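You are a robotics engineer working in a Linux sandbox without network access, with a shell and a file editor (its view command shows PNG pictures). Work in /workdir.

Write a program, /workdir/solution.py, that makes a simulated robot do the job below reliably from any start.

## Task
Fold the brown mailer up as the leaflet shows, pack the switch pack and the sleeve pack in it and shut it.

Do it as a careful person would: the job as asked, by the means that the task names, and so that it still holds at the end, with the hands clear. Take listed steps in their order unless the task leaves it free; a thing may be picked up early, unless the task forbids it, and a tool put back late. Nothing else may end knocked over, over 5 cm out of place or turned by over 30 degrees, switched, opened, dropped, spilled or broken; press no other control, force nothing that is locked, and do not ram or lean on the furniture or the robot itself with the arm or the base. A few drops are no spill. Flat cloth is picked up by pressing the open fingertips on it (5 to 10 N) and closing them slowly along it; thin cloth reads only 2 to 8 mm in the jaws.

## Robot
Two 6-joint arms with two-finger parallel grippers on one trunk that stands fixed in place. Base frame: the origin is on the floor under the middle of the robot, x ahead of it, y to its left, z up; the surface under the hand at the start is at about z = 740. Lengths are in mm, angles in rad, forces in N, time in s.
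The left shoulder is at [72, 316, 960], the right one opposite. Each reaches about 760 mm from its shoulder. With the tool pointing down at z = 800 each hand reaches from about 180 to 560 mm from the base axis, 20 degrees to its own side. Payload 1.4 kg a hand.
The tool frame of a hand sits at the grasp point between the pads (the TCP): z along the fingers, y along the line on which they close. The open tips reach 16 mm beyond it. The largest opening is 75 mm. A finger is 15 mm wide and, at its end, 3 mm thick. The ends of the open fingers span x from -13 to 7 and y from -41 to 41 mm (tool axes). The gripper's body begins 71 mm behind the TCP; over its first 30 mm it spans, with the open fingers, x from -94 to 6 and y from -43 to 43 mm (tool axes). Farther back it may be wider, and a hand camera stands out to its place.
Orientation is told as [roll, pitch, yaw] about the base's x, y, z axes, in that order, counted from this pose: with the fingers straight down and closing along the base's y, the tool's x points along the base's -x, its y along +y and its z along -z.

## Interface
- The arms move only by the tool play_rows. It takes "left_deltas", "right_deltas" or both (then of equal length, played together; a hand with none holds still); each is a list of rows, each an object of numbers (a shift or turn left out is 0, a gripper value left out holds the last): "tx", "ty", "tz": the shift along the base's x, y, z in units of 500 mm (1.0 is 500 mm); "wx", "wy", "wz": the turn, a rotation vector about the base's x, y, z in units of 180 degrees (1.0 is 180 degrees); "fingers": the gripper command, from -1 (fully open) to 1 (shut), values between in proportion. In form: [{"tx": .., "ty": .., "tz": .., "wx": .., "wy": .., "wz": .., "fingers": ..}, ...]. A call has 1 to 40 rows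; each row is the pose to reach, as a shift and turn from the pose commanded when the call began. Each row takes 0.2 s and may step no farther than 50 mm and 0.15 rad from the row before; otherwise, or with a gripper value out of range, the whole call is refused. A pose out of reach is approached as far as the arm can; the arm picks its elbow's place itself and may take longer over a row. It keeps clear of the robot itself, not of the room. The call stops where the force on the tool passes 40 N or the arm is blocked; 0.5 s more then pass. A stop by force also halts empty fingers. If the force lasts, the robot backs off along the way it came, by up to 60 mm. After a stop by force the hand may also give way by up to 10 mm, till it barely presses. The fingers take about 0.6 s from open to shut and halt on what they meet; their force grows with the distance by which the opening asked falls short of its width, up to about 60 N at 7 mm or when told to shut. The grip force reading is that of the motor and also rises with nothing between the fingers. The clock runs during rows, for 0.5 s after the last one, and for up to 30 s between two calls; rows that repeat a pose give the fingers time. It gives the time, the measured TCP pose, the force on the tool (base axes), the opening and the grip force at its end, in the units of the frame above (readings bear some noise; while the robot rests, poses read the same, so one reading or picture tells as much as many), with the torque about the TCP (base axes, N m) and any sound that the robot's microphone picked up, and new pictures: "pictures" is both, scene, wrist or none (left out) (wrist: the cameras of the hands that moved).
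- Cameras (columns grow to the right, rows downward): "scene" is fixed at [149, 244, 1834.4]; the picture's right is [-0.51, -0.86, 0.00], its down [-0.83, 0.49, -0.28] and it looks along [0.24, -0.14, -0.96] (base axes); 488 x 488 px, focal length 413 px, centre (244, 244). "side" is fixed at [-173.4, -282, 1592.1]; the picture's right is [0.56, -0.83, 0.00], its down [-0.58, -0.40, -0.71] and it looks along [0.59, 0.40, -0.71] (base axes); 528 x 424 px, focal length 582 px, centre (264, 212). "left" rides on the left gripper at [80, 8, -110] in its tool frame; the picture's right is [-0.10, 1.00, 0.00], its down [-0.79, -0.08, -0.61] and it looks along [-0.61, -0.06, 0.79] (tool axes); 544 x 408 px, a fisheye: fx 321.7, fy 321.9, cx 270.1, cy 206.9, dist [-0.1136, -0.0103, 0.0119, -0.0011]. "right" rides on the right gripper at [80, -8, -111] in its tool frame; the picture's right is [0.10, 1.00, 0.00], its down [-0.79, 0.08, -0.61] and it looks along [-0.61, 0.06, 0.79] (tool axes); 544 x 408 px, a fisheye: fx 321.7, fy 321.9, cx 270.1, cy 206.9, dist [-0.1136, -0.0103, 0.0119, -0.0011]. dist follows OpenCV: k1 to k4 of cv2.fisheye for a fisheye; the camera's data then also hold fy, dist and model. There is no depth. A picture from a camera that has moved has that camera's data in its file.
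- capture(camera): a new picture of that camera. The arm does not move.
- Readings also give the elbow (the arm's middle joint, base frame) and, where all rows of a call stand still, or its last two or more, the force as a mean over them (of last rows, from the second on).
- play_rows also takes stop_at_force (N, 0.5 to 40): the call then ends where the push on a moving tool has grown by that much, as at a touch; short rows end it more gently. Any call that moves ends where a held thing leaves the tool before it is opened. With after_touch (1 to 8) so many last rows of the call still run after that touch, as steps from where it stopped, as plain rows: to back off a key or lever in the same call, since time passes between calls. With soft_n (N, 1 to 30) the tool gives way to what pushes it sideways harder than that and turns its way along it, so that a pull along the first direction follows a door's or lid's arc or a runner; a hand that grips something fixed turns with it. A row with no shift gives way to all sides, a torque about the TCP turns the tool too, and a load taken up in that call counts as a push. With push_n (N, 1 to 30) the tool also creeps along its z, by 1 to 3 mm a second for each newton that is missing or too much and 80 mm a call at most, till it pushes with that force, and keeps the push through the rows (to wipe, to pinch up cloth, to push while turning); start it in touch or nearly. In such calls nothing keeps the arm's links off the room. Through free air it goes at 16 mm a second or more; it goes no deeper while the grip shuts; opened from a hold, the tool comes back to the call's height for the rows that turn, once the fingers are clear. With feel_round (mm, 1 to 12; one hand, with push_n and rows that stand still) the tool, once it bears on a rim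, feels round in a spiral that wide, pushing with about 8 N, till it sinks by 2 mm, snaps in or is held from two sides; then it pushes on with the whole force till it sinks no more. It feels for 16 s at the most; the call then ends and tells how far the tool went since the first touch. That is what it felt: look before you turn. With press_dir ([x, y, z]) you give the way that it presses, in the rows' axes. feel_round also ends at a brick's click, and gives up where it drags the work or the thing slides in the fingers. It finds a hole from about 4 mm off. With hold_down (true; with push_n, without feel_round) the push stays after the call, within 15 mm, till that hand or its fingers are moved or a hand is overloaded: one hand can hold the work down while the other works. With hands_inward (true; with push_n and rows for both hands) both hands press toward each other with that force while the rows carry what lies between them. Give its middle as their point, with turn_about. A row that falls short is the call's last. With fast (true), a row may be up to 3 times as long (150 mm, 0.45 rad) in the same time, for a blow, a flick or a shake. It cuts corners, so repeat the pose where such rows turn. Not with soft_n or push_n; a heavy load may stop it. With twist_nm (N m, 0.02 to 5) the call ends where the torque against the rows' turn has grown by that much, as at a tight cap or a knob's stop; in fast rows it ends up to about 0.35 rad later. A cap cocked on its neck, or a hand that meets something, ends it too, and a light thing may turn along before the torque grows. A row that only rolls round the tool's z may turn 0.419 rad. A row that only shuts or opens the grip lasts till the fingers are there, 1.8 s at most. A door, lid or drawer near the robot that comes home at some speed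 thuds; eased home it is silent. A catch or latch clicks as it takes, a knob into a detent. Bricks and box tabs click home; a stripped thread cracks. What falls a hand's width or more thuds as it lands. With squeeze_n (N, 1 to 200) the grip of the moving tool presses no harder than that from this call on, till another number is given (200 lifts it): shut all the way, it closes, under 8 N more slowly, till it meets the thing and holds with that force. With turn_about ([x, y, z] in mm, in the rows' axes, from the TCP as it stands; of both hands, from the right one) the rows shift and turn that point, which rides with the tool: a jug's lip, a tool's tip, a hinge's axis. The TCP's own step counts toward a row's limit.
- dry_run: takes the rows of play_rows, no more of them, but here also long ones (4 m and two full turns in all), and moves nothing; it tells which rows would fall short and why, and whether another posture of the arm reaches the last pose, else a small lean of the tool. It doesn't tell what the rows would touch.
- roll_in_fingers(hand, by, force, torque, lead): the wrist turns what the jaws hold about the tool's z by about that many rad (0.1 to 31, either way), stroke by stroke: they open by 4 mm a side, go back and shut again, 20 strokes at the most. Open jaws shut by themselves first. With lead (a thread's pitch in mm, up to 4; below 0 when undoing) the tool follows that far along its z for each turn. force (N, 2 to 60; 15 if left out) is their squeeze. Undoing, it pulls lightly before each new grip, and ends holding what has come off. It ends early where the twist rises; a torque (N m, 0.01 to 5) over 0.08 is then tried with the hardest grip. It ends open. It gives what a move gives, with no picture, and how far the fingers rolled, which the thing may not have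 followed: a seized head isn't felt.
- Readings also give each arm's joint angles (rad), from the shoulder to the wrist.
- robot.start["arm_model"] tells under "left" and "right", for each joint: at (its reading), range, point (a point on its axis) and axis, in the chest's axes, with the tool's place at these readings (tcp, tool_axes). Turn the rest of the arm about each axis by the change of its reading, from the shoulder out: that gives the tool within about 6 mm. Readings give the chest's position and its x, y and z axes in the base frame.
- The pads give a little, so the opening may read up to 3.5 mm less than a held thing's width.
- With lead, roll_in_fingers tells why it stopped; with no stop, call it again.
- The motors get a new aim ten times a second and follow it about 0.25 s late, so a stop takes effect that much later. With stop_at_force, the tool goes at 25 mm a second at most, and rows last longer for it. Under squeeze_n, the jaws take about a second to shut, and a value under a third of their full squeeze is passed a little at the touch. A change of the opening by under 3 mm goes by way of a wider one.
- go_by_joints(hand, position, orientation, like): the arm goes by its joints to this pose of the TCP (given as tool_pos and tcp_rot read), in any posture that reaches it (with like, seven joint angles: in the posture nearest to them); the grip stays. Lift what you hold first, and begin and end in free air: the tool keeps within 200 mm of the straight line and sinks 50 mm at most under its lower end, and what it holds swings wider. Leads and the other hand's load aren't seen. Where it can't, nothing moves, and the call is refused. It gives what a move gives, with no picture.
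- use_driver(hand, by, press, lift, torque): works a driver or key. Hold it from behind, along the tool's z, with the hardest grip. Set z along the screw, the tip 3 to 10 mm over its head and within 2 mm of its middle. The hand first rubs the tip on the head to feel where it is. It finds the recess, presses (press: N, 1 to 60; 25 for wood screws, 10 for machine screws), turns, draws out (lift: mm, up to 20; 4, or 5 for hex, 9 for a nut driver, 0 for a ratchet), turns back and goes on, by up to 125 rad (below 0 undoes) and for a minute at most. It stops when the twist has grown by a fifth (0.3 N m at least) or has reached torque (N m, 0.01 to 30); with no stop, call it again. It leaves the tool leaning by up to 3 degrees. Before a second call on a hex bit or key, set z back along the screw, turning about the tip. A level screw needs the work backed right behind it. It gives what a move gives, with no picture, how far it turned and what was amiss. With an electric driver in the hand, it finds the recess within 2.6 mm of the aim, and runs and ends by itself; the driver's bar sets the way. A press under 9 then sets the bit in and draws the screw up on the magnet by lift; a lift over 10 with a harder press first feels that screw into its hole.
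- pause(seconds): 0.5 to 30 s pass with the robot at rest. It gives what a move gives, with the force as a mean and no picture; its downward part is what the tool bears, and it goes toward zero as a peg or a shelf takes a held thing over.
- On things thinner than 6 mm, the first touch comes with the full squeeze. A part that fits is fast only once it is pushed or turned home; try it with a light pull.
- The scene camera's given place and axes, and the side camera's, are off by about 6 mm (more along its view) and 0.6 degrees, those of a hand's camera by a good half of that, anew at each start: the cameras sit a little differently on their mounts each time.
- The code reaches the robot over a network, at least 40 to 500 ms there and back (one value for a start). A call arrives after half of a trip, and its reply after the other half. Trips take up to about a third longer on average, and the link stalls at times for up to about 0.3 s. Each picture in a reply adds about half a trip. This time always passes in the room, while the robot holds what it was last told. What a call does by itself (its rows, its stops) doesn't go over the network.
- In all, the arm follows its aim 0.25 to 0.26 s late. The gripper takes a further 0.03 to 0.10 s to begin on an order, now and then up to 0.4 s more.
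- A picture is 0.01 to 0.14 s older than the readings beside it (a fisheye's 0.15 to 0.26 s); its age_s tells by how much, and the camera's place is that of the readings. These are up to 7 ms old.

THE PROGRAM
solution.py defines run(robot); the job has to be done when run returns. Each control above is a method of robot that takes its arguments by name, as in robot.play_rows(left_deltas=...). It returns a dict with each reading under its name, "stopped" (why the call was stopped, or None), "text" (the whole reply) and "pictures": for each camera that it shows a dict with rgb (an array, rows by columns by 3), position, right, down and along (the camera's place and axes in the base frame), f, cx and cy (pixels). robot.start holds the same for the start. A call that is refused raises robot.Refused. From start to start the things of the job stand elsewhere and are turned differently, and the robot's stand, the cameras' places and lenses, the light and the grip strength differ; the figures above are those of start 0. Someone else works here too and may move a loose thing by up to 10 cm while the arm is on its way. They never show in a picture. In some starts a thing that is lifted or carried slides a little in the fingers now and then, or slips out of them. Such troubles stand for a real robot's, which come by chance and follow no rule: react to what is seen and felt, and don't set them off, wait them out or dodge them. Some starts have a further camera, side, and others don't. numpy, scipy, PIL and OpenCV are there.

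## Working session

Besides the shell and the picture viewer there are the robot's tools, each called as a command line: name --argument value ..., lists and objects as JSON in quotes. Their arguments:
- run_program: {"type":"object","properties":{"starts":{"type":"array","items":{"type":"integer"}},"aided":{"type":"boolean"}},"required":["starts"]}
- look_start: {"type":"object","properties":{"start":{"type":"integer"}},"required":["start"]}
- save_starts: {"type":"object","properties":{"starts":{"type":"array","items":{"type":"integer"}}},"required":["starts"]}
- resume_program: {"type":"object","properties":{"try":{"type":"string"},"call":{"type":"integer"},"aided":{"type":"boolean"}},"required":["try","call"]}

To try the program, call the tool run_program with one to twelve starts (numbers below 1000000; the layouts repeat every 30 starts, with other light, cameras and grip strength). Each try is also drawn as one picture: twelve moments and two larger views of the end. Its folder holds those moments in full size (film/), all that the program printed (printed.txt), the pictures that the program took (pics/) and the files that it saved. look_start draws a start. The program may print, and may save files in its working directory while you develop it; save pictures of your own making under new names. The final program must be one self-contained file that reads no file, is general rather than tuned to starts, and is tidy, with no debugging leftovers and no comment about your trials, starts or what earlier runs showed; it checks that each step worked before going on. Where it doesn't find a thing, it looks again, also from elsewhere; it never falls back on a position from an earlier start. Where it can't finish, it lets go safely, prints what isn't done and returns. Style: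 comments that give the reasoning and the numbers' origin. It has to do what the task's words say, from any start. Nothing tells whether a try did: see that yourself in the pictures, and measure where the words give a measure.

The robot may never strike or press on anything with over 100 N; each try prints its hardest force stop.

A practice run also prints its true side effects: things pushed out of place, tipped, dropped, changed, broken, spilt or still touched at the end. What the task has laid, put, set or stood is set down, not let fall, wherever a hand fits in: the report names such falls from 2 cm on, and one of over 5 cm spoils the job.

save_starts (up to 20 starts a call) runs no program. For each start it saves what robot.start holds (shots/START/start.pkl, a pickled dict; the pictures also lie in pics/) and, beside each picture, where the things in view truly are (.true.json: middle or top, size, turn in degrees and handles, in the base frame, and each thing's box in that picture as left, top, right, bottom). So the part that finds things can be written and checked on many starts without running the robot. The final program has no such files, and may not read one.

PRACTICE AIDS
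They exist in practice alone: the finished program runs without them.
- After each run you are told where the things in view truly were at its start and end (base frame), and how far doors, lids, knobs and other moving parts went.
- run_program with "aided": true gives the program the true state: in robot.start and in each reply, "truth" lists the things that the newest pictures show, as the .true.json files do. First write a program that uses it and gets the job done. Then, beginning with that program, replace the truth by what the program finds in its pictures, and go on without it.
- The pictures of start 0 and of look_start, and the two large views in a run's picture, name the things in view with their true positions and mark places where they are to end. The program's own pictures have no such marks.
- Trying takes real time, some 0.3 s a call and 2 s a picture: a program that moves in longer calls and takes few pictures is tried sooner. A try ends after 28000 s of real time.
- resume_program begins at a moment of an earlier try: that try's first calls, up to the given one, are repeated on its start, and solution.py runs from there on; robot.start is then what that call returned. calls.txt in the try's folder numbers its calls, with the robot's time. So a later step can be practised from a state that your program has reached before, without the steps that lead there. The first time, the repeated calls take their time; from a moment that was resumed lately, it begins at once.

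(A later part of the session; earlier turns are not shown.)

```bash
cd /workdir; cat src/d_rig.py src/e_setup.py dev/dbg.py
```

```text
class Trouble(Exception):
    """A step did not work."""


# Boxes round the upper arm, the forearm and the two wrist links: link, lower corner, upper corner.
ARM_BOXES = ((1, (-40, -45, -40), (40, 45, 305)), (2, (-40, -40, 20), (280, 40, 100)),
             (3, (-32, -33, -32), (105, 33, 94)), (4, (-32, -32, -32), (70, 32, 40)))


def lattice(low, high, step=1e9):
    """Points all through a box, its corners at least."""
    axes = [np.linspace(a, b, 2 + int((b - a) / step)) for a, b in zip(low, high)]
    return np.stack(np.meshgrid(*axes, indexing="ij"), -1).reshape(-1, 3)


def arm_solids(links):
    return [apply(links[k], lattice(low, high)) for k, low, high in ARM_BOXES]


def crust(solids):
    """Points on and between the corners of these solids."""
    solids, s = np.array(solids), np.array([0, 0.25, 0.5])[:, None]
    return (solids[:, :, None, None] * s + solids[:, None, :, None] * (1 - s)).reshape(-1, 3)


@functools.lru_cache(None)
def hand_planes(opening):
    planes = [np.unique(ConvexHull(solid).equations.round(4), axis=0) for solid in hand_solids(opening)]
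    return np.array([np.resize(p, (10, 4)) for p in planes])


class Arm:
    """One arm: its last readings and the pose that it was last told."""
    load = None     # what it carries: that thing's pose in the tool frame and its half sizes

    def __init__(self, hand, world, start):
        self.hand, self.world = hand, world
        self.told = read_pose(start, hand)
        self.lag = np.zeros(6)
        self.trim = np.zeros(6)
        self.force = np.zeros(3)
        self.read(start)
        self.goal = self.now()

    def read(self, reply):
        self.q = read_joints(reply, self.hand)
        self.opening = reply[self.hand + "_opening"]
        self.felt = np.array(reply[self.hand + "_ft_force"], float)

    def strain(self):
        q = joints_for(self.hand, self.told)
        return np.zeros(6) if q is None else q - self.q

    def now(self):
        return self.world.tool(self.hand, self.q, self.strain())

    def tip(self):
        return apply(self.now(), TIP)

    def miss(self):
        return self.tip() - apply(self.goal, TIP)

    def solids(self):
        return list(apply(self.now(), hand_solids(self.opening))) + arm_solids(chain(self.hand, self.q))

    def room(self, T):
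        """How far (rad) the joints stay from their ends at this pose; below 0 out of reach."""
        q = self.world.true_joints(self.hand, T)
        if q is None:
            return -1.0
        q = q - rad(self.world.x[World.AT[self.hand]][:6])
        return min((q - LIMITS[:, 0]).min(), (LIMITS[:, 1] - q).min())

    def clearance(self, T, openings, points):
        """How far the arm at T and its load stay from these points, the table and the robot's own mount."""
        q = self.world.true_joints(self.hand, T)
        if q is None:
            return -99.0
        links = chain(self.hand, q)
        links = T @ inv(links[-1]) @ np.array(links)
        corners = np.array([*apply(T, hand_solids(max(openings))), *arm_solids(links)[2:]])
        p = crust(corners[10:])
        gaps = [corners[..., 2].min() - TABLE, np.maximum(p[:, 0] - 160, abs(p[:, 2] - 865) - 35).min()]
        p = apply(inv(T), points)
        p = p[(abs(p - (7, 0, -92)) < (140, 100, 148)).all(1)]
        for planes in map(hand_planes, openings) if len(p) else ():
            gaps.append((planes[..., :3] @ p.T + planes[..., 3:]).max(1).min())
        high = points[points[:, 2] > TABLE + 50]
        boxes = [(links[k], lower, upper, high) for k, lower, upper in ARM_BOXES[1:] if len(high)]
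        if self.load is not None:
            seat, half = self.load
            boxes.append((T @ seat, -half, half, points))
            gaps.append(apply(T @ seat, lattice(-half, half))[:, 2].min() - TABLE)
        for frame, lower, upper, near in boxes:
            p = apply(inv(frame), near)
            gaps.append(np.maximum(lower - p, p - upper).max(1).min())
        return min(gaps)

    def order(self, T, force):
        """The pose to command so that the tool comes to T and pushes with this force."""
        q, before = self.world.true_joints(self.hand, T), self.world.true_joints(self.hand, self.goal)
        if q is None:
            raise Trouble(f"the {self.hand} hand can't reach {T[:3, 3].round()}")
        if before is not None:
            self.lag = np.clip(self.lag + (q - before) / rad(0.15), -1, 1)
        links = chain(self.hand, q)
        J = jacobian(self.hand, links, apply(T, TIP))
        bend = J @ force / STIFF
        # The robot calls the arm blocked when it trails its command by some 12 cm: push less than that takes.
        bend /= max(1, np.linalg.norm(bend @ J) / 0.1)
        strain = bend + SAG * weight_torques(self.hand, links) / STIFF + DRAG * self.lag
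        self.goal, self.force = T, np.array(force, float)
        q = self.world.reading_for(self.hand, q, strain) + strain + self.trim
        inside = np.clip(q, LIMITS[:, 0] + 0.02, LIMITS[:, 1] - 0.02)
        if abs(inside - q).max() > 0.12:
            raise Trouble(f"the {self.hand} arm can't take the posture {q.round(2)} for {T[:3, 3].round()}")
        return chain(self.hand, inside)[-1]

    def line(self, *stops, speed=80.0):
        """Rows (pose, force, opening) that take the fingertip straight from stop to stop at this speed (mm/s)."""
        rows, A, before = [], self.goal @ pose(None, TIP), self.force
        for stop in stops:
            stop = stop if isinstance(stop, dict) else {"to": stop}
            B = stop["to"] @ pose(None, TIP) if "to" in stop else A
            force = np.array(stop.get("force", (0, 0, 0)), float)
            step = stop.get("speed", speed) * 0.2
            n = int(np.ceil(max(stop.get("rows", 1), np.linalg.norm(B[:3, 3] - A[:3, 3]) / step,
                                np.linalg.norm(rotvec(B[:3, :3] @ A[:3, :3].T)) / 0.11,
                                np.linalg.norm(force - before) / 4)))
            rows += [(between(A, B, k / n) @ pose(None, -TIP), before + (force - before) * k / n, stop.get("open"))
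                     for k in range(1, n + 1)]
            A, before = B, force
        return rows

    def swing(self, T, opening=None, start=None):
        """Rows for a long move through free air, straight in the joints so that all of it is in reach."""
        start = self.goal if start is None else start
        a, b = self.world.true_joints(self.hand, start), self.world.true_joints(self.hand, T)
        if a is None or b is None:
            raise Trouble(f"the {self.hand} hand can't reach {T[:3, 3].round()}")
        base = T @ inv(chain(self.hand, b)[-1])
        low = min(apply(start, TIP)[2], apply(T, TIP)[2])
        rows, last = [], start
        for s in np.linspace(0, 1, 2 + int(abs(b - a).sum() / 0.03))[1:]:
            P = base @ chain(self.hand, a + s * (b - a))[-1]
            if (s == 1 or np.linalg.norm(P[:3, 3] - last[:3, 3]) > 33
                    or np.trace(P[:3, :3] @ last[:3, :3].T) < 1 + 2 * np.cos(0.11)):
                last = P.copy()
                P[2, 3] += max(0, low - apply(P, TIP)[2])
                rows.append((P if self.room(P) > 0.02 else last, np.zeros(3), opening))
        return rows


class Rig:
    """The robot, seen through the calibration."""

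    def __init__(self, robot):
        self.robot, self.world = robot, World()
        self.arms = {h: Arm(h, self.world, robot.start) for h in HANDS}
        self.left, self.right = self.arms.values()
        self.fixed = [c for c in ("scene", "side") if c in robot.start["pictures"]]
        self.given_mount = {h: inv(read_pose(robot.start, h)) @ View(h, robot.start["pictures"][h]).given
                            for h in HANDS}
        self.world.mount = dict(self.given_mount)
        self.heard, self.things = "", {}

    def play(self, plans, **options):
        """Play the rows of one arm or of both ({arm: rows}); the shorter plan waits at its end."""
        count = max(len(rows) for rows in plans.values())
        before = {arm: (arm.goal, arm.force, arm.lag) for arm in plans}
        try:
            steps = [{arm: (arm.order(T, force), opening) for arm, plan in plans.items()
                      for T, force, opening in [plan[min(k, len(plan) - 1)]]} for k in range(count)]
        except Trouble:
            for arm in plans:
                arm.goal, arm.force, arm.lag = before[arm]
            raise
        held = {arm: (arm.told, None) for arm in self.arms.values() if arm not in plans}
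        for _ in range(4):
            steps, why = self._play_steps(steps, options)
            if not why:
                return
            # A fingertip that skips on the table trips the force limit for an instant; that drops the
            # commands of both hands. With no load left, the rest of the move is taken up again.
            if "limit" not in why or max(np.linalg.norm(arm.felt) for arm in self.arms.values()) > 25:
                break
            steps = [{**{arm: (arm.told, None) for arm in plans}, **held}] + [{**held, **step} for step in steps]
        for arm in self.arms.values():
            arm.goal, arm.force, arm.lag = arm.now(), np.zeros(3), np.zeros(6)
        raise Trouble(why)

    def _play_steps(self, steps, options):
        """Send the commands in calls of 40 rows; gives those that are left after a stop, and its reason."""
        fine, last = [], {arm: arm.told for arm in steps[0]}
        for step in steps:
            parts = int(np.ceil(max(max(np.linalg.norm(T[:3, 3] - last[a][:3, 3]) / 49, 0.5,
                                        np.linalg.norm(rotvec(T[:3, :3] @ last[a][:3, :3].T)) / 0.147)
                                    for a, (T, _) in step.items())))
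            fine += [{a: (between(last[a], T, j / parts), opening) for a, (T, opening) in step.items()}
                     for j in range(1, parts + 1)]
            last = {a: T for a, (T, _) in step.items()}
        for k in range(0, len(fine), 40):
            why = self._send(fine[k:k + 40], options)
            if why:
                row = re.search(r"row (\d+)", why)
                return fine[k + (max(int(row[1]) - 2, 0) if row else 0):], why
        return [], None

    def _send(self, steps, options):
        call = {}
        for arm in steps[0]:
            rows = call[arm.hand + "_deltas"] = []
            for T, opening in (step[arm] for step in steps):
                change = np.r_[(T[:3, 3] - arm.told[:3, 3]) / 500, rotvec(T[:3, :3] @ arm.told[:3, :3].T) / np.pi]
                rows.append(dict(zip(("tx", "ty", "tz", "wx", "wy", "wz"), map(float, change))))
                if opening is not None:
                    rows[-1]["fingers"] = float(1 - opening / 37.5)
        reply = self.robot.play_rows(**call, **options)
        self.heard += reply["text"]
        why = reply["stopped"] or next((line for line in reply["text"].split("\n") if "out of reach" in line), None)
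        for arm in self.arms.values():
            arm.read(reply)
            if reply["stopped"] or why and arm in steps[-1]:
                arm.told = read_pose(reply, arm.hand)
            elif arm in steps[-1]:
                arm.told = steps[-1][arm][0]
        return why

    def move(self, arm, *stops, speed=80.0, **options):
        self.play({arm: arm.line(*stops, speed=speed)}, **options)

    def swing(self, arm, T, opening=None):
        self.play({arm: arm.swing(T, opening)})

    def obstacles(self, arm):
        """Points on all that this arm must keep off: the mailer, the other things and the other arm."""
        F = self.world.panels()
        other = self.right if arm is self.left else self.left
        return np.concatenate([apply(F[name], SKIN[name]) for name in NAMES] + list(self.things.values())
                              + [np.unique((crust(other.solids()) / 8).round(), axis=0) * 8])

    def route(self, arm, T, opening=None):
        """Rows to T that keep clear of everything: two trees of postures grow from the ends till they meet."""
        if arm.room(T) < -0.05:
            raise Trouble(f"the {arm.hand} hand can't reach {T[:3, 3].round()}")
        points, ends = self.obstacles(arm), [self.world.true_joints(arm.hand, E) for E in (arm.goal, T)]
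        widths = {round(arm.opening), round(arm.opening if opening is None else opening)}
        base = T @ inv(chain(arm.hand, ends[1])[-1])
        tight = [(apply(E, TIP), arm.clearance(E, widths, points)) for E in (arm.goal, T)]
        lever = np.array([400, 350, 350, 250, 200, 130])    # about the mm that the hand goes for each rad

        def far(a, b):
            return np.linalg.norm((a - b) * lever, axis=-1)

        def check(q):
            """The pose, its room, and what that lacks of 20 mm (the arm cuts corners), or less near a tight end."""
            P = base @ chain(arm.hand, q)[-1]
            free = arm.clearance(P, widths, points)
            return P, free, min(20, *(g + 0.12 * np.linalg.norm(apply(P, TIP) - p) for p, g in tight)) - free

        def reach(a, b, slack):
            """The postures on the straight way from a towards b, as far as it is free."""
            way, free = [a], 0
            while far(way[-1], b) > 0.01:
                q = way[-1] + (b - way[-1]) * min(1, np.clip(free - 10, 12, 45) / far(way[-1], b))
                _, free, lack = check(q)
                if lack > slack:
                    break
                way.append(q)
            return way

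        def grow(tree, target, slack):
            nearest = int(far(np.array([path[-1] for path in tree]), target).argmin())
            way = reach(tree[nearest][-1], target, slack)
            tree += [tree[nearest] + [q] for q in way[1:]]
            return tree[-1 if len(way) > 1 else nearest]
        trees, dice = [[[q]] for q in ends], np.random.default_rng(0)
        shifts = np.array([(0, 0, 0), (0, 0, 60), (0, 70, 20), (-60, 0, 30), (-30, 60, 120)]) * (1, SIGN[arm.hand], 1)
        first = [self.world.true_joints(arm.hand, pose(None, d) @ E) for d in shifts for E in (arm.goal, T)]
        for k in range(1200):
            slack = min(2 + k / 40, 11)
            target = first[k] if k < len(first) else None
            if target is None:
                target = (ends[k % 2] + (ends[1 - k % 2] - ends[k % 2]) * dice.random()
                          + dice.normal(0, (0.4, 0.5, 0.5, 0.4, 0.3, 0.3)))
            if k > 1:
                target = np.clip(target, LIMITS[:, 0] + 0.12, LIMITS[:, 1] - 0.12)
            one = grow(trees[k % 2], target, slack)
            other = grow(trees[1 - k % 2], one[-1], slack)
            if far(one[-1], other[-1]) <= 0.01:
                break
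        else:
            raise Trouble(f"the {arm.hand} hand finds no clear way to {T[:3, 3].round()}")
        way = (one + other[-2::-1])[::-1 if k % 2 else 1]
        for _ in range(8 * (len(way) - 2)):
            i, j = sorted(dice.integers(0, len(way) - 1, 2))
            a, b = (way[n] + (way[n + 1] - way[n]) * dice.choice(ways) for n, ways in ((i, (0, 0.5)), (j, (0.5, 1))))
            if i < j and far(reach(a, b, slack / 2)[-1], b) <= 0.01:
                way = way[:i + 1] + [a, b] + way[j + 1:]
                way = way[:1] + [q for p, q in zip(way, way[1:]) if far(p, q) > 0.01]
        # 170 mm/s in the open, and half of that where there is little room.
        rows, step = [], 17
        for a, b in zip(way, way[1:]):
            while far(a, b) > 0.01:
                a = a + (b - a) * min(1, step / far(a, b))
                P, free, _ = check(a)
                rows.append((P, np.zeros(3), opening))
                step = 34 if free > 35 else 17
        return rows or [(T, np.zeros(3), opening)]

    def travel(self, arm, T, opening=None):
        self.play({arm: self.route(arm, T, opening)})

    def settle(self, *arms, within=1.0):
        """Nudge free arms on till their fingertips are where they should be."""
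        for _ in range(3):
            off = [arm for arm in arms if np.linalg.norm(arm.miss()) > within]
            if not off:
                break
            for arm in off:
                short = self.world.true_joints(arm.hand, arm.goal) - self.world.true_joints(arm.hand, arm.now())
                lag = np.clip(arm.lag + short / rad(0.15), -1, 1)
                arm.trim = np.clip(arm.trim + short * (0.8 - 0.2 * abs(lag - arm.lag)), -0.02, 0.02)
                arm.lag = lag
            self.play({arm: [(arm.goal, arm.force, None)] for arm in off})

    def wait(self, seconds):
        while seconds > 0:
            self.robot.pause(seconds=min(seconds, 30))
            seconds -= 30

    def view(self, name):
        view = View(name, self.robot.capture(camera=name)["pictures"][name])
        if name in HANDS:
            arm = self.arms[name]
            q = joints_for(name, view.given @ inv(self.given_mount[name]))
            arm.q = arm.q if q is None else q
            view.joints, view.strain = arm.q, arm.strain()
        view.T = self.world.camera(view)
        for arm in self.arms.values():
            if arm.hand == name:
                view.hide(self.world.mount[name], hand_solids(arm.opening)[:11], 5)
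            else:
                view.hide(view.T, arm.solids(), 6 if name in HANDS else 3)
        return view

    def look(self, *cameras, **options):
        self.views = [self.view(name) for name in cameras]
        return self.world.fit(self.views, **options)


def grip_pose(point, yaw=0.0, lean=0.0, spin=0.0, at=TIP):
    """The tool pose with its point `at` on `point`: spun about the fingers, which then lean towards `yaw`."""
    R = turn(Z, yaw) @ turn(Y, -lean) @ turn(Z, spin) @ DOWN
    return pose(R, point - R @ at)


class Setup(Rig):
    def rest_pose(self, arm):
        s = SIGN[arm.hand]
        return grip_pose((300, s * 400, 920), s * 10, 15)

    def park(self, *arms, opening=None):
        self.play({arm: arm.swing(self.rest_pose(arm), opening) for arm in arms or self.arms.values()})

    def find_mailer(self):
        self.park(opening=75)
        self.views = [self.view(name) for name in self.fixed]
        score, *place = find_blank(self.views[0], self.views[0].T)
        if score < 0.6:
            raise Trouble("the flat mailer is not to be seen")
        self.world["x"], self.world["y"], self.world["yaw"] = place
        self.world.fit(self.views[:1], rounds=10)
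        self.overview = self.views

    def seat_camera(self, arm):
        """Find how the hand's camera sits on its mount from where it sees the two open fingertips."""
        view, mount = self.view(arm.hand), self.given_mount[arm.hand]
        tips = finger_tips(view, mount, 75)
        if tips is None:
            return False
        model = [(5, s * 38.5, 15.5) for s in (1, -1)]
        fit = optimize.least_squares(lambda d: (view.project(mount @ pose(None, d), model) - tips).ravel(), np.zeros(3))
        if abs(fit.fun).max() > 2 or abs(fit.x).max() > 16:
            return False
        self.world.mount[arm.hand] = mount @ pose(None, fit.x)
        self.views = [view]
        return True

    def calibrate(self, arm):
        s, world = SIGN[arm.hand], self.world
        middle = apply(world.ground(), (0, 45, 0))
        away = middle - (60, 300 * s, TABLE)
        bearing = deg(np.arctan2(away[1], away[0]))
        seated = False
        for back, height, yaw, lean, spin in ((20, 110, 0, 15, 0), (30, 70, 0, 10, 70), (0, 60, -50, 40, 30),
                                              (-40, 60, 0, 45, 0), (20, 60, 45, 35, -50), (60, 50, 0, 0, -75)):
            for more in range(0, 40, 4):
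                T = grip_pose(middle - (back + more) * unit(away) + height * Z, bearing + s * yaw, lean + more, s * spin)
                if arm.room(T) > 0.2:
                    break
            self.swing(arm, T, 0 if seated else 75)
            if seated:
                share = self.look(arm.hand, rounds=10)
            elif self.seat_camera(arm):
                seated, share = True, world.fit(self.views, rounds=12)
            else:
                continue
            self.report("cal", share)
        if not seated:
            raise Trouble(f"the {arm.hand} hand's camera does not show its fingertips")
        arm.goal = arm.now()
        self.park(arm)

import pickle, os, traceback, glob, copy
np.set_printoptions(precision=1, suppress=True, linewidth=200)
SHORT={"front wall":"front","back wall":"back","lid":"lid","tuck flap":"tuck"}
for _a,_b in (("left","L"),("right","R")):
    for _c,_d in (("front ear","fear"),("back ear","bear"),("lid wing","wing"),("outer wall","outer"),("wall top","top"),("inner wall","inner")): SHORT[_a+" "+_c]=_d+_b
class Logged:
    def __init__(s, robot):
        s._r = robot; s.start = robot.start; s.Refused = robot.Refused; s.n=0; s.truth={}; s.t=0
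    def __getattr__(s, n):
        if n.startswith("_"): raise AttributeError(n)
        f = getattr(s._r, n)
        def g(**k):
            r = f(**k); s.n+=1; s.t=r.get("t",s.t)
            for l in r["text"].split("\n"):
                if l and not l.startswith(('t:','left_','right_','chest','truth','taken','stops so')) and 'joints allow' not in l and n!="capture": print("   #",s.n,l[:160])
            if r.get("pictures"):
                for t in r.get("truth",[]):
                    if t["name"][13:] in SHORT: s.truth[SHORT[t["name"][13:]]]=t["now"]
                    if t["name"]=="brown mailer": s.truth["M"]=(*map(int,t["centre"]),int(t["yaw"]),int(t["tilt"]))
                    if t["name"].endswith("pack"): s.__dict__.setdefault("packs",{})[t["name"]]=t
            return r
        return g
class Dev:
    shots=0
    def view(s,name):
        v=super().view(name); s.__dict__.setdefault("fresh",[]).append(v); return v
    def _send(s,steps,options):
        q0={a:a.q.copy() for a in steps[0]}
        try: return super()._send(steps,options)
        finally:
            for a in steps[0]:
                g=s.world.true_joints(a.hand,a.goal); n=s.world.true_joints(a.hand,a.now())
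                if g is None or n is None: continue
                f=lambda v:" ".join("%6.2f"%x for x in v)
                open("joints.txt","a").write("%3d %s %2d | mv %s | strain %s | lag %s | short %s | F %s | felt %s | miss %s | q %s\n"%(s.robot.n,a.hand[0],len(steps),f(deg(a.q-q0[a])),f(deg(a.strain())),f(a.lag),f(deg(g-n)),f(a.force),f(a.felt),f(a.miss()),f(a.q)))
    def report(s,tag,*a,quiet=False):
        w=s.world; tr=s.robot.truth
        line="%d t%d %s %s | %.1f %.1f %.1f %s"%(s.robot.n,s.robot.t,tag," ".join("%.2f"%x if isinstance(x,float) else str(x) for x in a),w["x"],w["y"],w["yaw"]," ".join("%s=%.0f"%(n,w[n]) for n in NAMES[1:] if abs(w[n])>2))
        if tr: line+=" || "+" ".join("%s=%s"%(k,v if k=="M" or abs(v)<5 else round(v)) for k,v in sorted(tr.items()) if k=="M" or abs(v)>=1)
        open("report.txt","a").write(line+"\n")
        if not quiet and tag!="cal" and not QUIET: print(line)
        vs=[]
        for v in s.__dict__.get("fresh",[]):
            u=copy.copy(v); u.soft=None; vs.append(u.__dict__)
        pickle.dump(dict(n=s.robot.n,tag=tag,views=vs,world=dict(w.__dict__),truth=dict(tr),arms={h:(a.now(),a.opening,a.q) for h,a in s.arms.items()}),open("shots.pkl","ab"))
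        s.fresh=[]; s.__dict__.setdefault('last',{}).update(tr); s.robot.truth={}
    def peek(s,tag,*cams):
        for c in cams: s.view(c)
        G=s.world.ground()
        s.report(tag,*["%s%s f%s"%(h[0],apply(inv(G),a.tip()).round().astype(int),(a.felt@G[:3,:3]).round().astype(int)) for h,a in s.arms.items() if a.tip()[2]<900])
    def check(s,tag):
        st={k:v for k,v in s.__dict__.items() if k not in("robot","world","arms","left","right","views","overview","fresh")}
        d=dict(st=st,world=s.world.__dict__,arms={h:{k:v for k,v in a.__dict__.items() if k!="world"} for h,a in s.arms.items()},overview=[v.__dict__ for v in s.__dict__.get("overview",[])])
        r=s.robot.pause(seconds=0.5); d["n"]=s.robot.n; d["tag"]=tag; d["key"]=np.r_[r["t"],r["left_tool_pos"],r["right_tool_pos"]]
        pickle.dump(d,open("ck_%s.pkl"%tag,"wb")); open("report.txt","a").write("CHECKPOINT %s call %d\n"%(tag,s.robot.n))
        open("/workdir/dev/ck.txt","a").write(" ".join(map(str,d["key"]))+" "+os.path.abspath("ck_%s.pkl"%tag)+"\n")
        if not QUIET: print("CHECKPOINT",tag,"call",s.robot.n)
QUIET=False
def begin(robot,cls):
    robot=Logged(robot); C=type("D",(Dev,cls),{}); r=robot.start
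    if r["t"]==0: return C(robot),None
    key=np.r_[r["t"],r["left_tool_pos"],r["right_tool_pos"]]
    e,_,f=min((np.abs(np.array(l.split()[:7],float)-key).sum(),-i,l.split()[7]) for i,l in enumerate(open("/workdir/dev/ck.txt")))
    d=pickle.load(open(f,"rb")); print("resumed",f,"mismatch %.1f"%e)
    s=C.__new__(C); s.things={}; s.__dict__.update(d["st"]); s.robot=robot; robot.n=d["n"]; s.world=World(); s.world.__dict__.update(d["world"]); s.arms={}
    for h in HANDS:
        a=Arm.__new__(Arm); a.__dict__.update(d["arms"][h]); a.world=s.world; a.read(r); s.arms[h]=a
    s.left,s.right=s.arms.values(); s.overview=[]
    for v in d["overview"]: u=View.__new__(View); u.__dict__.update(v); s.overview.append(u)
    return s,d["tag"]
```

```bash
cd /workdir; cat dev/h.py
```

```text
def bench(s): return s.world.ground() @ pose(turn(Z,90))
def at(s,x,y,h,yaw=0,lean=0,spin=0,at=TIP,B=None): return (bench(s) if B is None else B) @ grip_pose(np.array([x,y,h],float),yaw,lean,spin,at)
def fb(s,*f): return bench(s)[:3,:3]@np.array(f,float)
def show(s,tag,*cams):
    for c in cams: s.view(c)
    G=bench(s)
    s.report(tag,*["%s%s f%s"%(h[0],ii(apply(inv(G),a.tip())),ii(a.felt@G[:3,:3])) for h,a in s.arms.items() if a.tip()[2]<900 and (h in cams or not set(cams)&set(HANDS))])
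def ii(v): return "("+",".join("%d"%round(x) for x in v)+")"
def low_corner(R,opening=0,d=-Z):
    c=np.array([(x,y*(opening/2+2),16) for x in (-5,6) for y in (1,-1)]); h=c@R.T@d
    return c[h>h.max()-0.3].mean(0)
def on(s,x,y,h,yaw=0,lean=0,spin=0,opening=0,B=None):
    return at(s,x,y,h,yaw,lean,spin,low_corner(grip_pose(np.zeros(3),yaw,lean,spin)[:3,:3],opening),B)
def shift(T,*d): return pose(None,np.array(d,float).ravel())@T
def brief(s,tag,a,*names,cams=None):
    for c in cams or [a.hand]: s.view(c)
    tr=dict(s.robot.truth); s.report(tag,quiet=True)
    print(tag,ii(apply(inv(bench(s)),a.tip())),*["%s=%s"%(n,tr.get(n)) for n in names],end="; ")
def hold(s,a,x,y,yaw,lean,spin,F=15,op=75,up=25):
    H=lambda h:on(s,x,y,h,yaw,lean,spin,op)
    s.travel(a,H(up),op); s.move(a,dict(to=H(12),speed=120),H(3),dict(force=(0,0,-F)),speed=35)
def lift(s,a,*d): s.move(a,dict(force=(0,0,0)),shift(a.goal,fb(s,*d)),speed=150)
def put(s,p,R,op=None,at=TIP): return bench(s)@pose(R,np.array(p,float)-R@(at if op is None else low_corner(R,op)))
def ori(yaw,lean,spin): return grip_pose(np.zeros(3),yaw,lean,spin)[:3,:3]
def pry(s,a,name,hx,hy,yaw,r,spin,top,tilt=0,lean=5,F=4.2,op=50):
    d=turn(Z,yaw)@X; H=np.array([hx,hy,0.]); O=turn(np.cross(Z,d),-lean)@turn(d,tilt)@ori(yaw,0,spin)
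    def A(t,r=r,F=F,T=0.3,**k):
        c,n=np.cos(rad(t)),np.sin(rad(t)); out=-c*d+n*Z; e=rad(max(t-22,0))
        return dict(to=put(s,H+r*out-1.5*d,O,op),force=fb(s,*(F*(d*np.cos(e)-Z*np.sin(e))+T*(n*d+c*Z))),**k)
    s.travel(a,A(25,r+14)["to"],op)
    for k in range(4):
        s.move(a,A(20,r+14,0,0),A(0,r+5,0,0),A(0,r+5,0,-2.5),A(0,r,4,-2.5),A(0,T=-1.5,rows=3),*[A(t) for t in np.arange(4,top+1,4)],speed=80)
        brief(s,"pry",a,name); s.move(a,A(top-8,r+14,0,0)); brief(s,"off",a,name,"M")
        if s.last[name]>(30 if 'ear' in name else 8): return
    raise Trouble("pry")
def twist(s,arm,wall,a,e,phi,flip=1,u=112,r=38,out=0,off=0,M=None):
    g=1 if wall=="back" else -1; sg=SIGN[arm.hand]; ear=("bear" if g>0 else "fear")+arm.hand[0].upper()
    F=frames(s.world.floor() if M is None else M,{wall:a,ear:e})
    z=np.array([sg*np.cos(rad(phi)),-g*np.sin(rad(phi)),0]); O=np.c_[np.cross(Z,z),Z,z]
    if O[1,0]*g*flip>0: O=O*[-1,-1,1]
    return F[ear]@pose(O,np.array([-sg*u,g*(56.5+r),0])-O@TIP-out*z+off*Z)
def drag(s,x0,y0=0,psi=0,span=175,n=1,ratio=0.75):
    L,R=s.left,s.right; w=s.world; G=pose(turn(Z,psi),(x0,y0,TABLE))
    for k in range(n):
        B=bench(s); down={}; go={}
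        for a in (L,R):
            g=SIGN[a.hand]; p=apply(B,(0,g*span,3)); d=(apply(G,(0,g*span,3))-p)/ratio
            T=grip_pose(p+Z,-g*60,20,g*10); F=3.3*unit(d)-5*Z
            s.travel(a,shift(T,0,0,20),0); go[a]=(T,d,F)
        s.play({a:a.line(dict(to=T,speed=35),dict(force=-5*Z),dict(force=F),dict(to=shift(T,d),force=F,rows=10),dict(force=F,rows=2),dict(force=-3*Z,rows=2),speed=200) for a,(T,d,F) in go.items()})
        s.play({a:a.line(a.goal@pose(None,-60*Z),speed=150) for a in (L,R)})
        w.expect(x=(x0,12),y=(y0,12),yaw=(psi-90,5))
        s.report("look",s.look("scene",rounds=10),s.look("left","right",rounds=10))
def relook(s,mm=3,cams=("left","right"),**k):
    s.world.loosen(mm,back=2,front=2); s.world.expect(**k); sh=s.look(*cams,rounds=10); s.report("look",sh); assert sh>0.45
def tipat(s,p,yaw,lean,spin,at=TIP): return pose(None,p)@pose(bench(s)[:3,:3])@grip_pose(np.zeros(3),yaw,lean,spin,at)
def ears(s,a,wait=15,only=''):
    g=SIGN[a.hand]; t=a.hand[0].upper(); w=s.world
    for ear,k,o0,o1 in (("bear"+t,1,(-85,50,90),(-20,48,35)),("fear"+t,-1,(-55,32,60),(-75,30,60))):
        if not ear.startswith(only): continue
        def P(e,u=126,off=5):
            o=np.array(o0)+np.clip((e-20)/80,0,1)*(np.array(o1)-o0)
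            return tipat(s,apply(w.panels(**{ear:e})[ear],(-g*u,k*82,-off)),g*o[0],o[1],g*o[2])
        e0=w[ear]; s.travel(a,P(e0,172,26),0); s.move(a,P(e0,127,26),*[dict(to=P(e),force=0.8*w.panels(**{ear:e})[ear][:3,2]) for e in np.linspace(e0,150,12)],dict(rows=2,force=0.8*w.panels(**{ear:140})[ear][:3,2]),speed=70); brief(s,ear,a,ear,"M"); print(ii(a.miss())); s.wait(wait)
        s.move(a,*[P(e) for e in (120,95,70)],P(60,130,20),speed=100); w.expect(**{ear:(80,6)})
    watch(s,a); relook(s,1)
def wall(s,a,name,phi,flip,u,es,top,end=None,wait=0):
    w=s.world; o=s.left if a is s.right else s.right; ear=name[0]+"ear"+a.hand[0].upper(); t0=w[name]
    M0=w.floor(); M1=pose(turn(Z,end[2]-90),(*end[:2],M0[2,3])) if end else M0
    E=lambda t:np.interp(t,(0,45,90,147),es); W=lambda t,**kw:twist(s,a,name,t,E(t),phi,flip,u,M=between(M0,M1,min(t/45,1)),**kw)
    s.travel(a,W(t0,out=50),44 if end else 30); s.move(a,W(t0),speed=50); brief(s,"in",a,ear,"M")
    s.move(a,dict(open=0,rows=3),dict(rows=2)); assert a.opening>1
    if end: off(s,o); watch(s,o)
    s.move(a,*[dict(to=W(t),force=(0,0,-min(9,2+t/12))) for t in np.linspace(t0,top,14)]); brief(s,name+"%d"%top,a,name,"M",cams=["side",o.hand])
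    assert a.opening>1; s.wait(wait); t1=92 if wait else 60
    s.move(a,*[dict(to=W(t),force=(0,0,-(t-t1+10)/8)) for t in np.linspace(top,t1,10)]); s.move(a,dict(open=30,rows=3),W(t1,out=45),speed=60)
    if end: w.expect(x=(end[0],10),y=(end[1],10),yaw=(end[2]-90,6))
    w.loosen(3,wingL=8,wingR=8); w.expect(**{name:(t1-6,4),ear:(15 if end else 0,10)})
    s.report("look",s.look("scene",rounds=10),s.look("left","right",rounds=10))
def flap(s,a):
    g=SIGN[a.hand]; t=a.hand[0].upper(); w=s.world
    pry(s,a,"top"+t,0,g*157.6,-g*90,63,g*90,72); relook(s,1,**{"top"+t:(22,5),"inner"+t:(1,2),"outer"+t:(0,2)})
    P=lambda y,h:at(s,0,g*y,h,-g*90,60,g*90); A=lambda r,t:P(93.2+r*np.cos(rad(t))+3*np.sin(rad(t)),1.5+r*np.sin(rad(t)))
    s.travel(a,P(245,15),0); s.move(a,P(235,5),P(205,5),speed=60); brief(s,"under",a,"inner"+t,"outer"+t)
    s.move(a,A(110,15),A(105,30),A(85,48),A(55,70),A(50,88),A(50,105),dict(rows=2),speed=80); brief(s,"up"+t,a,"inner"+t,"outer"+t,"fear"+t,"M",cams=["side",a.hand])
    s.move(a,A(55,75),A(90,45),A(150,33),speed=100)
    relook(s,1,**{"top"+t:(22,5),"inner"+t:(1,2),"outer"+t:(50,6)})
def floor_hold(s,a,F=14): g=SIGN[a.hand]; hold(s,a,5,g*30,-g*15,28,0,F,50)
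def off(s,a,d=25): s.move(a,dict(force=(0,0,0)),a.goal@pose(None,-d*Z),speed=150)
def watch(s,a,op=75): g=SIGN[a.hand]; s.travel(a,grip_pose(np.array([s.world["x"]-70,s.world["y"]+g*200,TABLE+150]),-g*65,42,0),op)
def flap_hold(s,a,F=15):
    g=SIGN[a.hand]
    yaw=max((90,70,50,30),key=lambda y:min(a.room(on(s,0,g*163,0,-g*y,35,0,75)),0.3))
    hold(s,a,0,g*163,-g*yaw,35,0,F)
def roll_pose(s,a,y,h,tilt,op,x=-7,lean=31):
    g=SIGN[a.hand]
    return dict(to=put(s,(x,g*y,h),turn(X,-g*tilt)@ori(0,lean,0),at=TIP-g*op/2*Y),open=op)
def roll(s,a,dbg=True):
    g=SIGN[a.hand]; t=a.hand[0].upper(); w=s.world
    P=lambda *k,**kw:{**roll_pose(s,a,*k),**kw}
    A=lambda th,tilt,op,r=100:P(93.2+r*np.cos(rad(th))+4*np.sin(rad(th)),1.5+r*np.sin(rad(th)),tilt,op)
    def b(tag):
        if dbg: brief(s,tag+t,a,"outer"+t,"top"+t,"inner"+t,"front","back","M",cams=["side",a.hand]); print("op",a.opening,"f",ii(a.felt),"click" in s.heard)
    s.heard=""
    s.travel(a,P(240,22,50,0)["to"],0); s.move(a,P(228,8,50,0),P(202,8,50,0),speed=60)
    s.move(a,A(15,50,0,105),A(30,45,0),A(45,38,0),*[A(th,np.interp(th,(45,95),(38,0)),np.interp(th,(45,95),(0,75))) for th in np.linspace(50,95,10)],speed=80)
    s.move(a,P(66,96,0,75),P(52,80,0,75),P(49,64,0,75),speed=60)
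    s.move(a,P(51,45,0,69),P(56,35,0,58),P(62,30,0,48),speed=50); b("down")
def latch(s,a):
    g=SIGN[a.hand]; t=a.hand[0].upper(); w=s.world
    P=lambda *k,**kw:{**roll_pose(s,a,*k),**kw}
    def b(tag): brief(s,tag+t,a,"outer"+t,"top"+t,"inner"+t,"front","back","M",cams=["side",a.hand]); print("op",a.opening,"f",ii(a.felt),"click" in s.heard)
    F=lambda y,z:fb(s,0,g*y,z)
    s.move(a,P(64,20,0,40,force=F(1,-2)),P(65,13,0,36,force=F(1,-2)),dict(rows=2,force=F(1,-2)),speed=40); b("near")
    s.move(a,P(74,13,0,22),P(80,13,0,15),P(89,13,0,0),dict(rows=4),speed=40); b("pinch")
    s.move(a,dict(rows=5,open=0),dict(rows=4,force=F(0,-12)),squeeze_n=4); b("push")
    s.move(a,dict(rows=4,open=0,force=F(0,-8)),squeeze_n=200); b("hard")
def front_pose(s,a,t,out=0):
    g=SIGN[a.hand]; w=s.world
    return w.panels(front=t)["front"]@inv(w.panels(front=90)["front"])@at(s,-56.5,g*38,30,-g*90,42,0)@pose(None,-out*Z)
def front_hold(s,a,t,F=8):
    t0=s.world["front"]; s.travel(a,front_pose(s,a,t0,60),30); s.move(a,front_pose(s,a,t0),speed=50)
    s.move(a,dict(open=0,rows=3),dict(rows=2),dict(to=front_pose(s,a,t),force=(0,0,-F),rows=4)); assert a.opening>1; s.world.expect(front=(t,3))
def ear_pose(s,a,t,e,out=0):
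    g=SIGN[a.hand]; w=s.world; n="bear"+a.hand[0].upper()
    return w.panels(back=t,**{n:e})[n]@inv(w.panels(back=90,**{n:90})[n])@at(s,33,g*90,28,0,42,0)@pose(None,-out*Z)
def ear_hold(s,a,t=90,F=6):
    w=s.world; n="bear"+a.hand[0].upper(); t0,e=w["back"],w[n]; s.travel(a,ear_pose(s,a,t0,e,55),30); s.move(a,ear_pose(s,a,t0,e),speed=50)
    s.move(a,dict(open=0,rows=3),dict(rows=2),*[ear_pose(s,a,k,e) for k in np.linspace(t0,t,4)],dict(force=(0,0,-F),rows=2)); assert a.opening>1; w.expect(back=(t,3))
def side_hold(s,a,F=8):
    g=SIGN[a.hand]; T=at(s,-18,g*90,30,0,37,0)
    s.travel(a,shift(T,fb(s,-10,0,52)),34); s.move(a,T,dict(open=0,rows=3),dict(rows=2),dict(force=(0,0,-F)),speed=60); assert a.opening>6
def side_off(s,a): s.move(a,dict(force=(0,0,0)),dict(open=30,rows=3),shift(a.goal,fb(s,-10,0,58)),speed=70)
def slide(s,a,x0,y0,psi,F=8):
    B=bench(s); G=pose(turn(Z,psi),(x0,y0,TABLE)); H=inv(B)@a.goal
    s.move(a,*[dict(to=between(B,G,k)@H,force=(0,0,-1)) for k in np.linspace(0,1,7)],dict(force=(0,0,-F)),speed=80); s.world.expect(x=(x0,4),y=(y0,4),yaw=(psi-90,2))
def pack(s,a,c,yaw,wd):
    g=SIGN[a.hand]; p=np.array([*c,TABLE+4.])
    _,yaw,lean=max((min(a.room(grip_pose(p+60*Z,y,l)),0.25)-l/300,y,l) for y in (yaw,yaw+180) for l in (8,15,22,30))
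    T=grip_pose(p,yaw,lean); s.travel(a,shift(T,0,0,40),75); s.move(a,T,speed=50); s.settle(a,within=2); s.move(a,dict(open=0,rows=6),squeeze_n=15); print("pack op",a.opening)
    s.move(a,shift(T,0,0,60)); G=at(s,-3,0,8+(18 if g>0 else 0),-g*90,lean,0); U=shift(G,fb(s,-10,0,85-18*(g>0)))
    a.load=(inv(T)@pose(turn(Z,yaw),p+5*Z),np.array([58,wd/2,9])); s.travel(a,U); a.load=None; s.move(a,shift(G,0,0,12),speed=80); s.settle(a,within=2); s.move(a,G,dict(force=(0,0,-2)),speed=40); brief(s,"put",a,"M","lid",cams=["side",a.hand])
    s.move(a,dict(open=wd+7,rows=3),squeeze_n=200); s.move(a,U,speed=70); brief(s,"left",a,"M","lid"); print()
def tuck_pose(s,a,t,lam,out=0,phi=40,flip=-1,u=56,r=25):
    sg=SIGN[a.hand]; z=np.array([sg*np.cos(rad(phi)),-np.sin(rad(phi)),0]); O=np.c_[np.cross(Z,z),Z,z]
    if O[1,0]*flip>0: O=O*[-1,-1,1]
    return s.world.panels(tuck=t,lid=lam)["tuck"]@pose(O,np.array([-sg*u,227+r,0])-O@TIP-out*z)
def tuck(s,a,top=115,wait=40):
    w=s.world; K=lambda *k,**kw:tuck_pose(s,a,*k,**kw)
    s.travel(a,K(0,w["lid"],45),34); s.move(a,K(0,w["lid"]),dict(open=0,rows=3),dict(rows=2),speed=50); assert a.opening>1
    s.move(a,*[dict(to=K(t,-t/4.4),force=fb(s,min(t/15,4),0,-2)) for t in np.linspace(0,top,12)],dict(rows=2,force=fb(s,4,0,-2))); brief(s,"tuck",a,"tuck","lid","back","M",cams=["side","right"]); s.wait(wait)
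    s.move(a,*[K(t,l) for t,l in ((95,-15),(80,-8),(62,-3))],dict(open=30,rows=3),K(62,-3,50),speed=60); brief(s,"rest",a,"tuck","lid","back","M",cams=["side","left"]); print()
    relook(s,1,tuck=(60,6),lid=(-3,4))
def wing(s,a,wait=25):
    g=SIGN[a.hand]; w=s.world; n="wing"+a.hand[0].upper(); o0,o1=np.array((-75,65,90)),np.array((-20,65,50))
    def P(e,u=118,off=5):
        o=o0+np.clip((e-20)/80,0,1)*(o1-o0); return tipat(s,apply(w.panels(**{n:e})[n],(-g*u,162,-off)),g*o[0],o[1],g*o[2])
    N=lambda e:(0.8+max(e-110,0)/25)*w.panels(**{n:e})[n][:3,2]
    e0=w[n]; s.travel(a,P(e0,165 if e0<40 else 122,26),0); s.move(a,P(e0,120,26),*[dict(to=P(e),force=N(e)) for e in np.linspace(e0,158,12)],dict(rows=2,force=N(150)),speed=70); brief(s,n,a,n,"lid","M",cams=["side",a.hand]); s.wait(wait)
    s.move(a,*[P(e) for e in (120,95,70)],P(60,130,20),speed=100); brief(s,"rest",a,n,"lid"); print(); watch(s,a); w.loosen(1,lid=3); relook(s,1,**{n:(88,6)})
def away(s,a): s.travel(a,s.rest_pose(a),75)
def seat(s,a,F=20,x=-10):
    g=SIGN[a.hand]; t=a.hand[0].upper(); s.heard=""; P=lambda h:on(s,x,g*89.5,h,0,31,0)
    s.travel(a,P(78),0); s.move(a,P(70)); s.settle(a); s.move(a,P(63),speed=30)
    for f in (6,12,F): s.move(a,dict(force=(0,0,-f),rows=2)); brief(s,"seat",a,"outer"+t,"top"+t,"inner"+t,"front","back",cams=["side",a.hand]); print("click" in s.heard)
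    s.move(a,dict(force=(0,0,0)),P(85)); brief(s,"free",a,"outer"+t,"top"+t,"inner"+t); print()
def wedge(s,a,lam,tau,rA=45,rB=35,op=None,tilt=None,hold="B",force=(0,0,0),lean=28,y=15):
    g=SIGN[a.hand]; F=s.world.panels(lid=lam,tuck=tau); Bi=inv(bench(s))
    A,B=apply(Bi@F["lid"],(-g*y,227-rA,-2)),apply(Bi@F["tuck"],(-g*y,227+rB,-2)); d=A-B
    if tilt is None: tilt=deg(np.arctan2(d[2],d[0]))
    if op is None: op=min(np.linalg.norm(d),75)
    O=turn(Y,-tilt)@ori(-g*90,lean,0); k=np.sign(O[0,1])*(1 if hold=="A" else -1)
    return dict(to=put(s,A if hold=="A" else B,O,at=np.array([4,k*op/2,16])),open=op,force=fb(s,*force))
def hook(s,a,lam,tilt,over=20,op=75,force=(0,0),lean=28,y=12):
    g=SIGN[a.hand]; F=inv(bench(s))@s.world.panels(lid=lam,back=91)["lid"]; e=rad(max(tilt,lam))
    A=apply(F,(-g*y,227,-2))+over*np.array([np.sin(e),0,-np.cos(e)]); O=turn(Y,-tilt)@ori(-g*90,lean,0)
    return dict(to=put(s,A,O,at=np.array([4,np.sign(O[0,1])*op/2,16])),open=op,force=fb(s,*(force[0]*F[:3,2]-force[1]*F[:3,1])))
def shut(s,a,stage=0):
    w=s.world; o=s.right; W=lambda *k,**kw:wedge(s,a,*k,**{"rA":36,"rB":33,"hold":"A","y":8,"lean":36,**kw}); H=lambda *k,**kw:hook(s,a,*k,**{"lean":18,"y":4,**kw}); s.heard=""
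    def b(tag): brief(s,tag,a,"lid","tuck","wingL","wingR","front","back","M",cams=["side","left","right"]); print(ii(a.miss()),a.opening,"click" in s.heard)
    def K(l,F=5,fx=0):
        t=np.interp(l,(0,22),(38,58)); d=H(l,t,22,0); return dict(to=shift(d["to"],fb(s,4*np.cos(rad(t)),0,4*np.sin(rad(t)))),force=fb(s,fx,0,-F))
    if stage==0:
        l0=w["lid"]+w["back"]-91
        s.travel(a,shift(K(l0)["to"],fb(s,12,0,12)),0)
        s.move(a,K(l0,0),K(5,2,-.7),K(15,4,-1),K(25,5,-1),speed=40); b("l25"); w["back"]=91
        s.move(a,*[K(l,5,-.5) for l in (35,45,55)],speed=40); b("l55")
        s.move(a,*[K(l,6) for l in (65,75,84)],speed=40); b("l84"); s.wait(30)
        s.move(a,*[K(l,f) for l,f in ((75,3),(62,1),(50,0),(40,0))],speed=60); s.move(a,shift(a.goal,0,0,30)); b("rest")
        s.travel(a,shift(W(48,62,op=70)["to"],0,0,50),70); w.loosen(6,tuck=5); relook(s,3,lid=(48,8)); print("seen",w["x"],w["lid"],w["tuck"],w["back"]); s.check("l52")
    if stage<=1:
        l,t=w["lid"],w["tuck"]; O=ori(90,42,0); S=lambda x,h:put(s,(x+45,45,h),O,56); watch(s,a,60)
        s.travel(o,S(85,20),56); s.move(o,S(72,7),speed=50); s.settle(o); s.move(o,S(65,5),S(65,0),dict(force=(0,0,-7)),speed=30); b("stop")
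        V=lambda l,t,f=(0,0,0),tilt=45,r=37:W(l,t,op=60,tilt=tilt,hold="B",rB=r,force=f)
        s.travel(a,V(l,t-25)["to"],60); s.settle(a,within=2)
        s.move(a,*[V(l-(k-t)/15,k,((k-t)/35,0,0)) for k in np.linspace(t,118,7)],speed=40); b("t115")
        s.check("t115")
    U=lambda l,t,f,**k:W(l,t,hold="B",rA=38,rB=36,force=f,**k)
    if stage<=1.5:
        s.move(a,U(50,116,(1.5,0,0),op=56),U(51,114,(1,0,0)),dict(rows=2),speed=40); b("clamp")
        s.move(a,U(60,114,(.5,0,-1)),U(69,114,(.5,0,-2)),speed=40); b("l68"); s.check("l68")
    s.move(a,W(70,100,rA=38,op=52,tilt=18,force=(0,0,-2)),W(76,100,rA=38,op=56,tilt=8,force=(0,0,-3)),speed=40); b("l70"); s.move(o,dict(force=(0,0,0)),shift(o.goal,fb(s,15,-40,25))); watch(s,o)
    s.move(a,W(84,100,rA=38,op=56,tilt=-6,force=(0,0,-7)),W(92,100,rA=38,op=56,tilt=-10,force=(0,0,-12)),dict(rows=2,force=fb(s,0,0,-12)),speed=40); b("l90"); s.check("l90")
    s.move(a,dict(force=(0,0,0)),shift(a.goal,0,0,70),speed=40); b("free")
```

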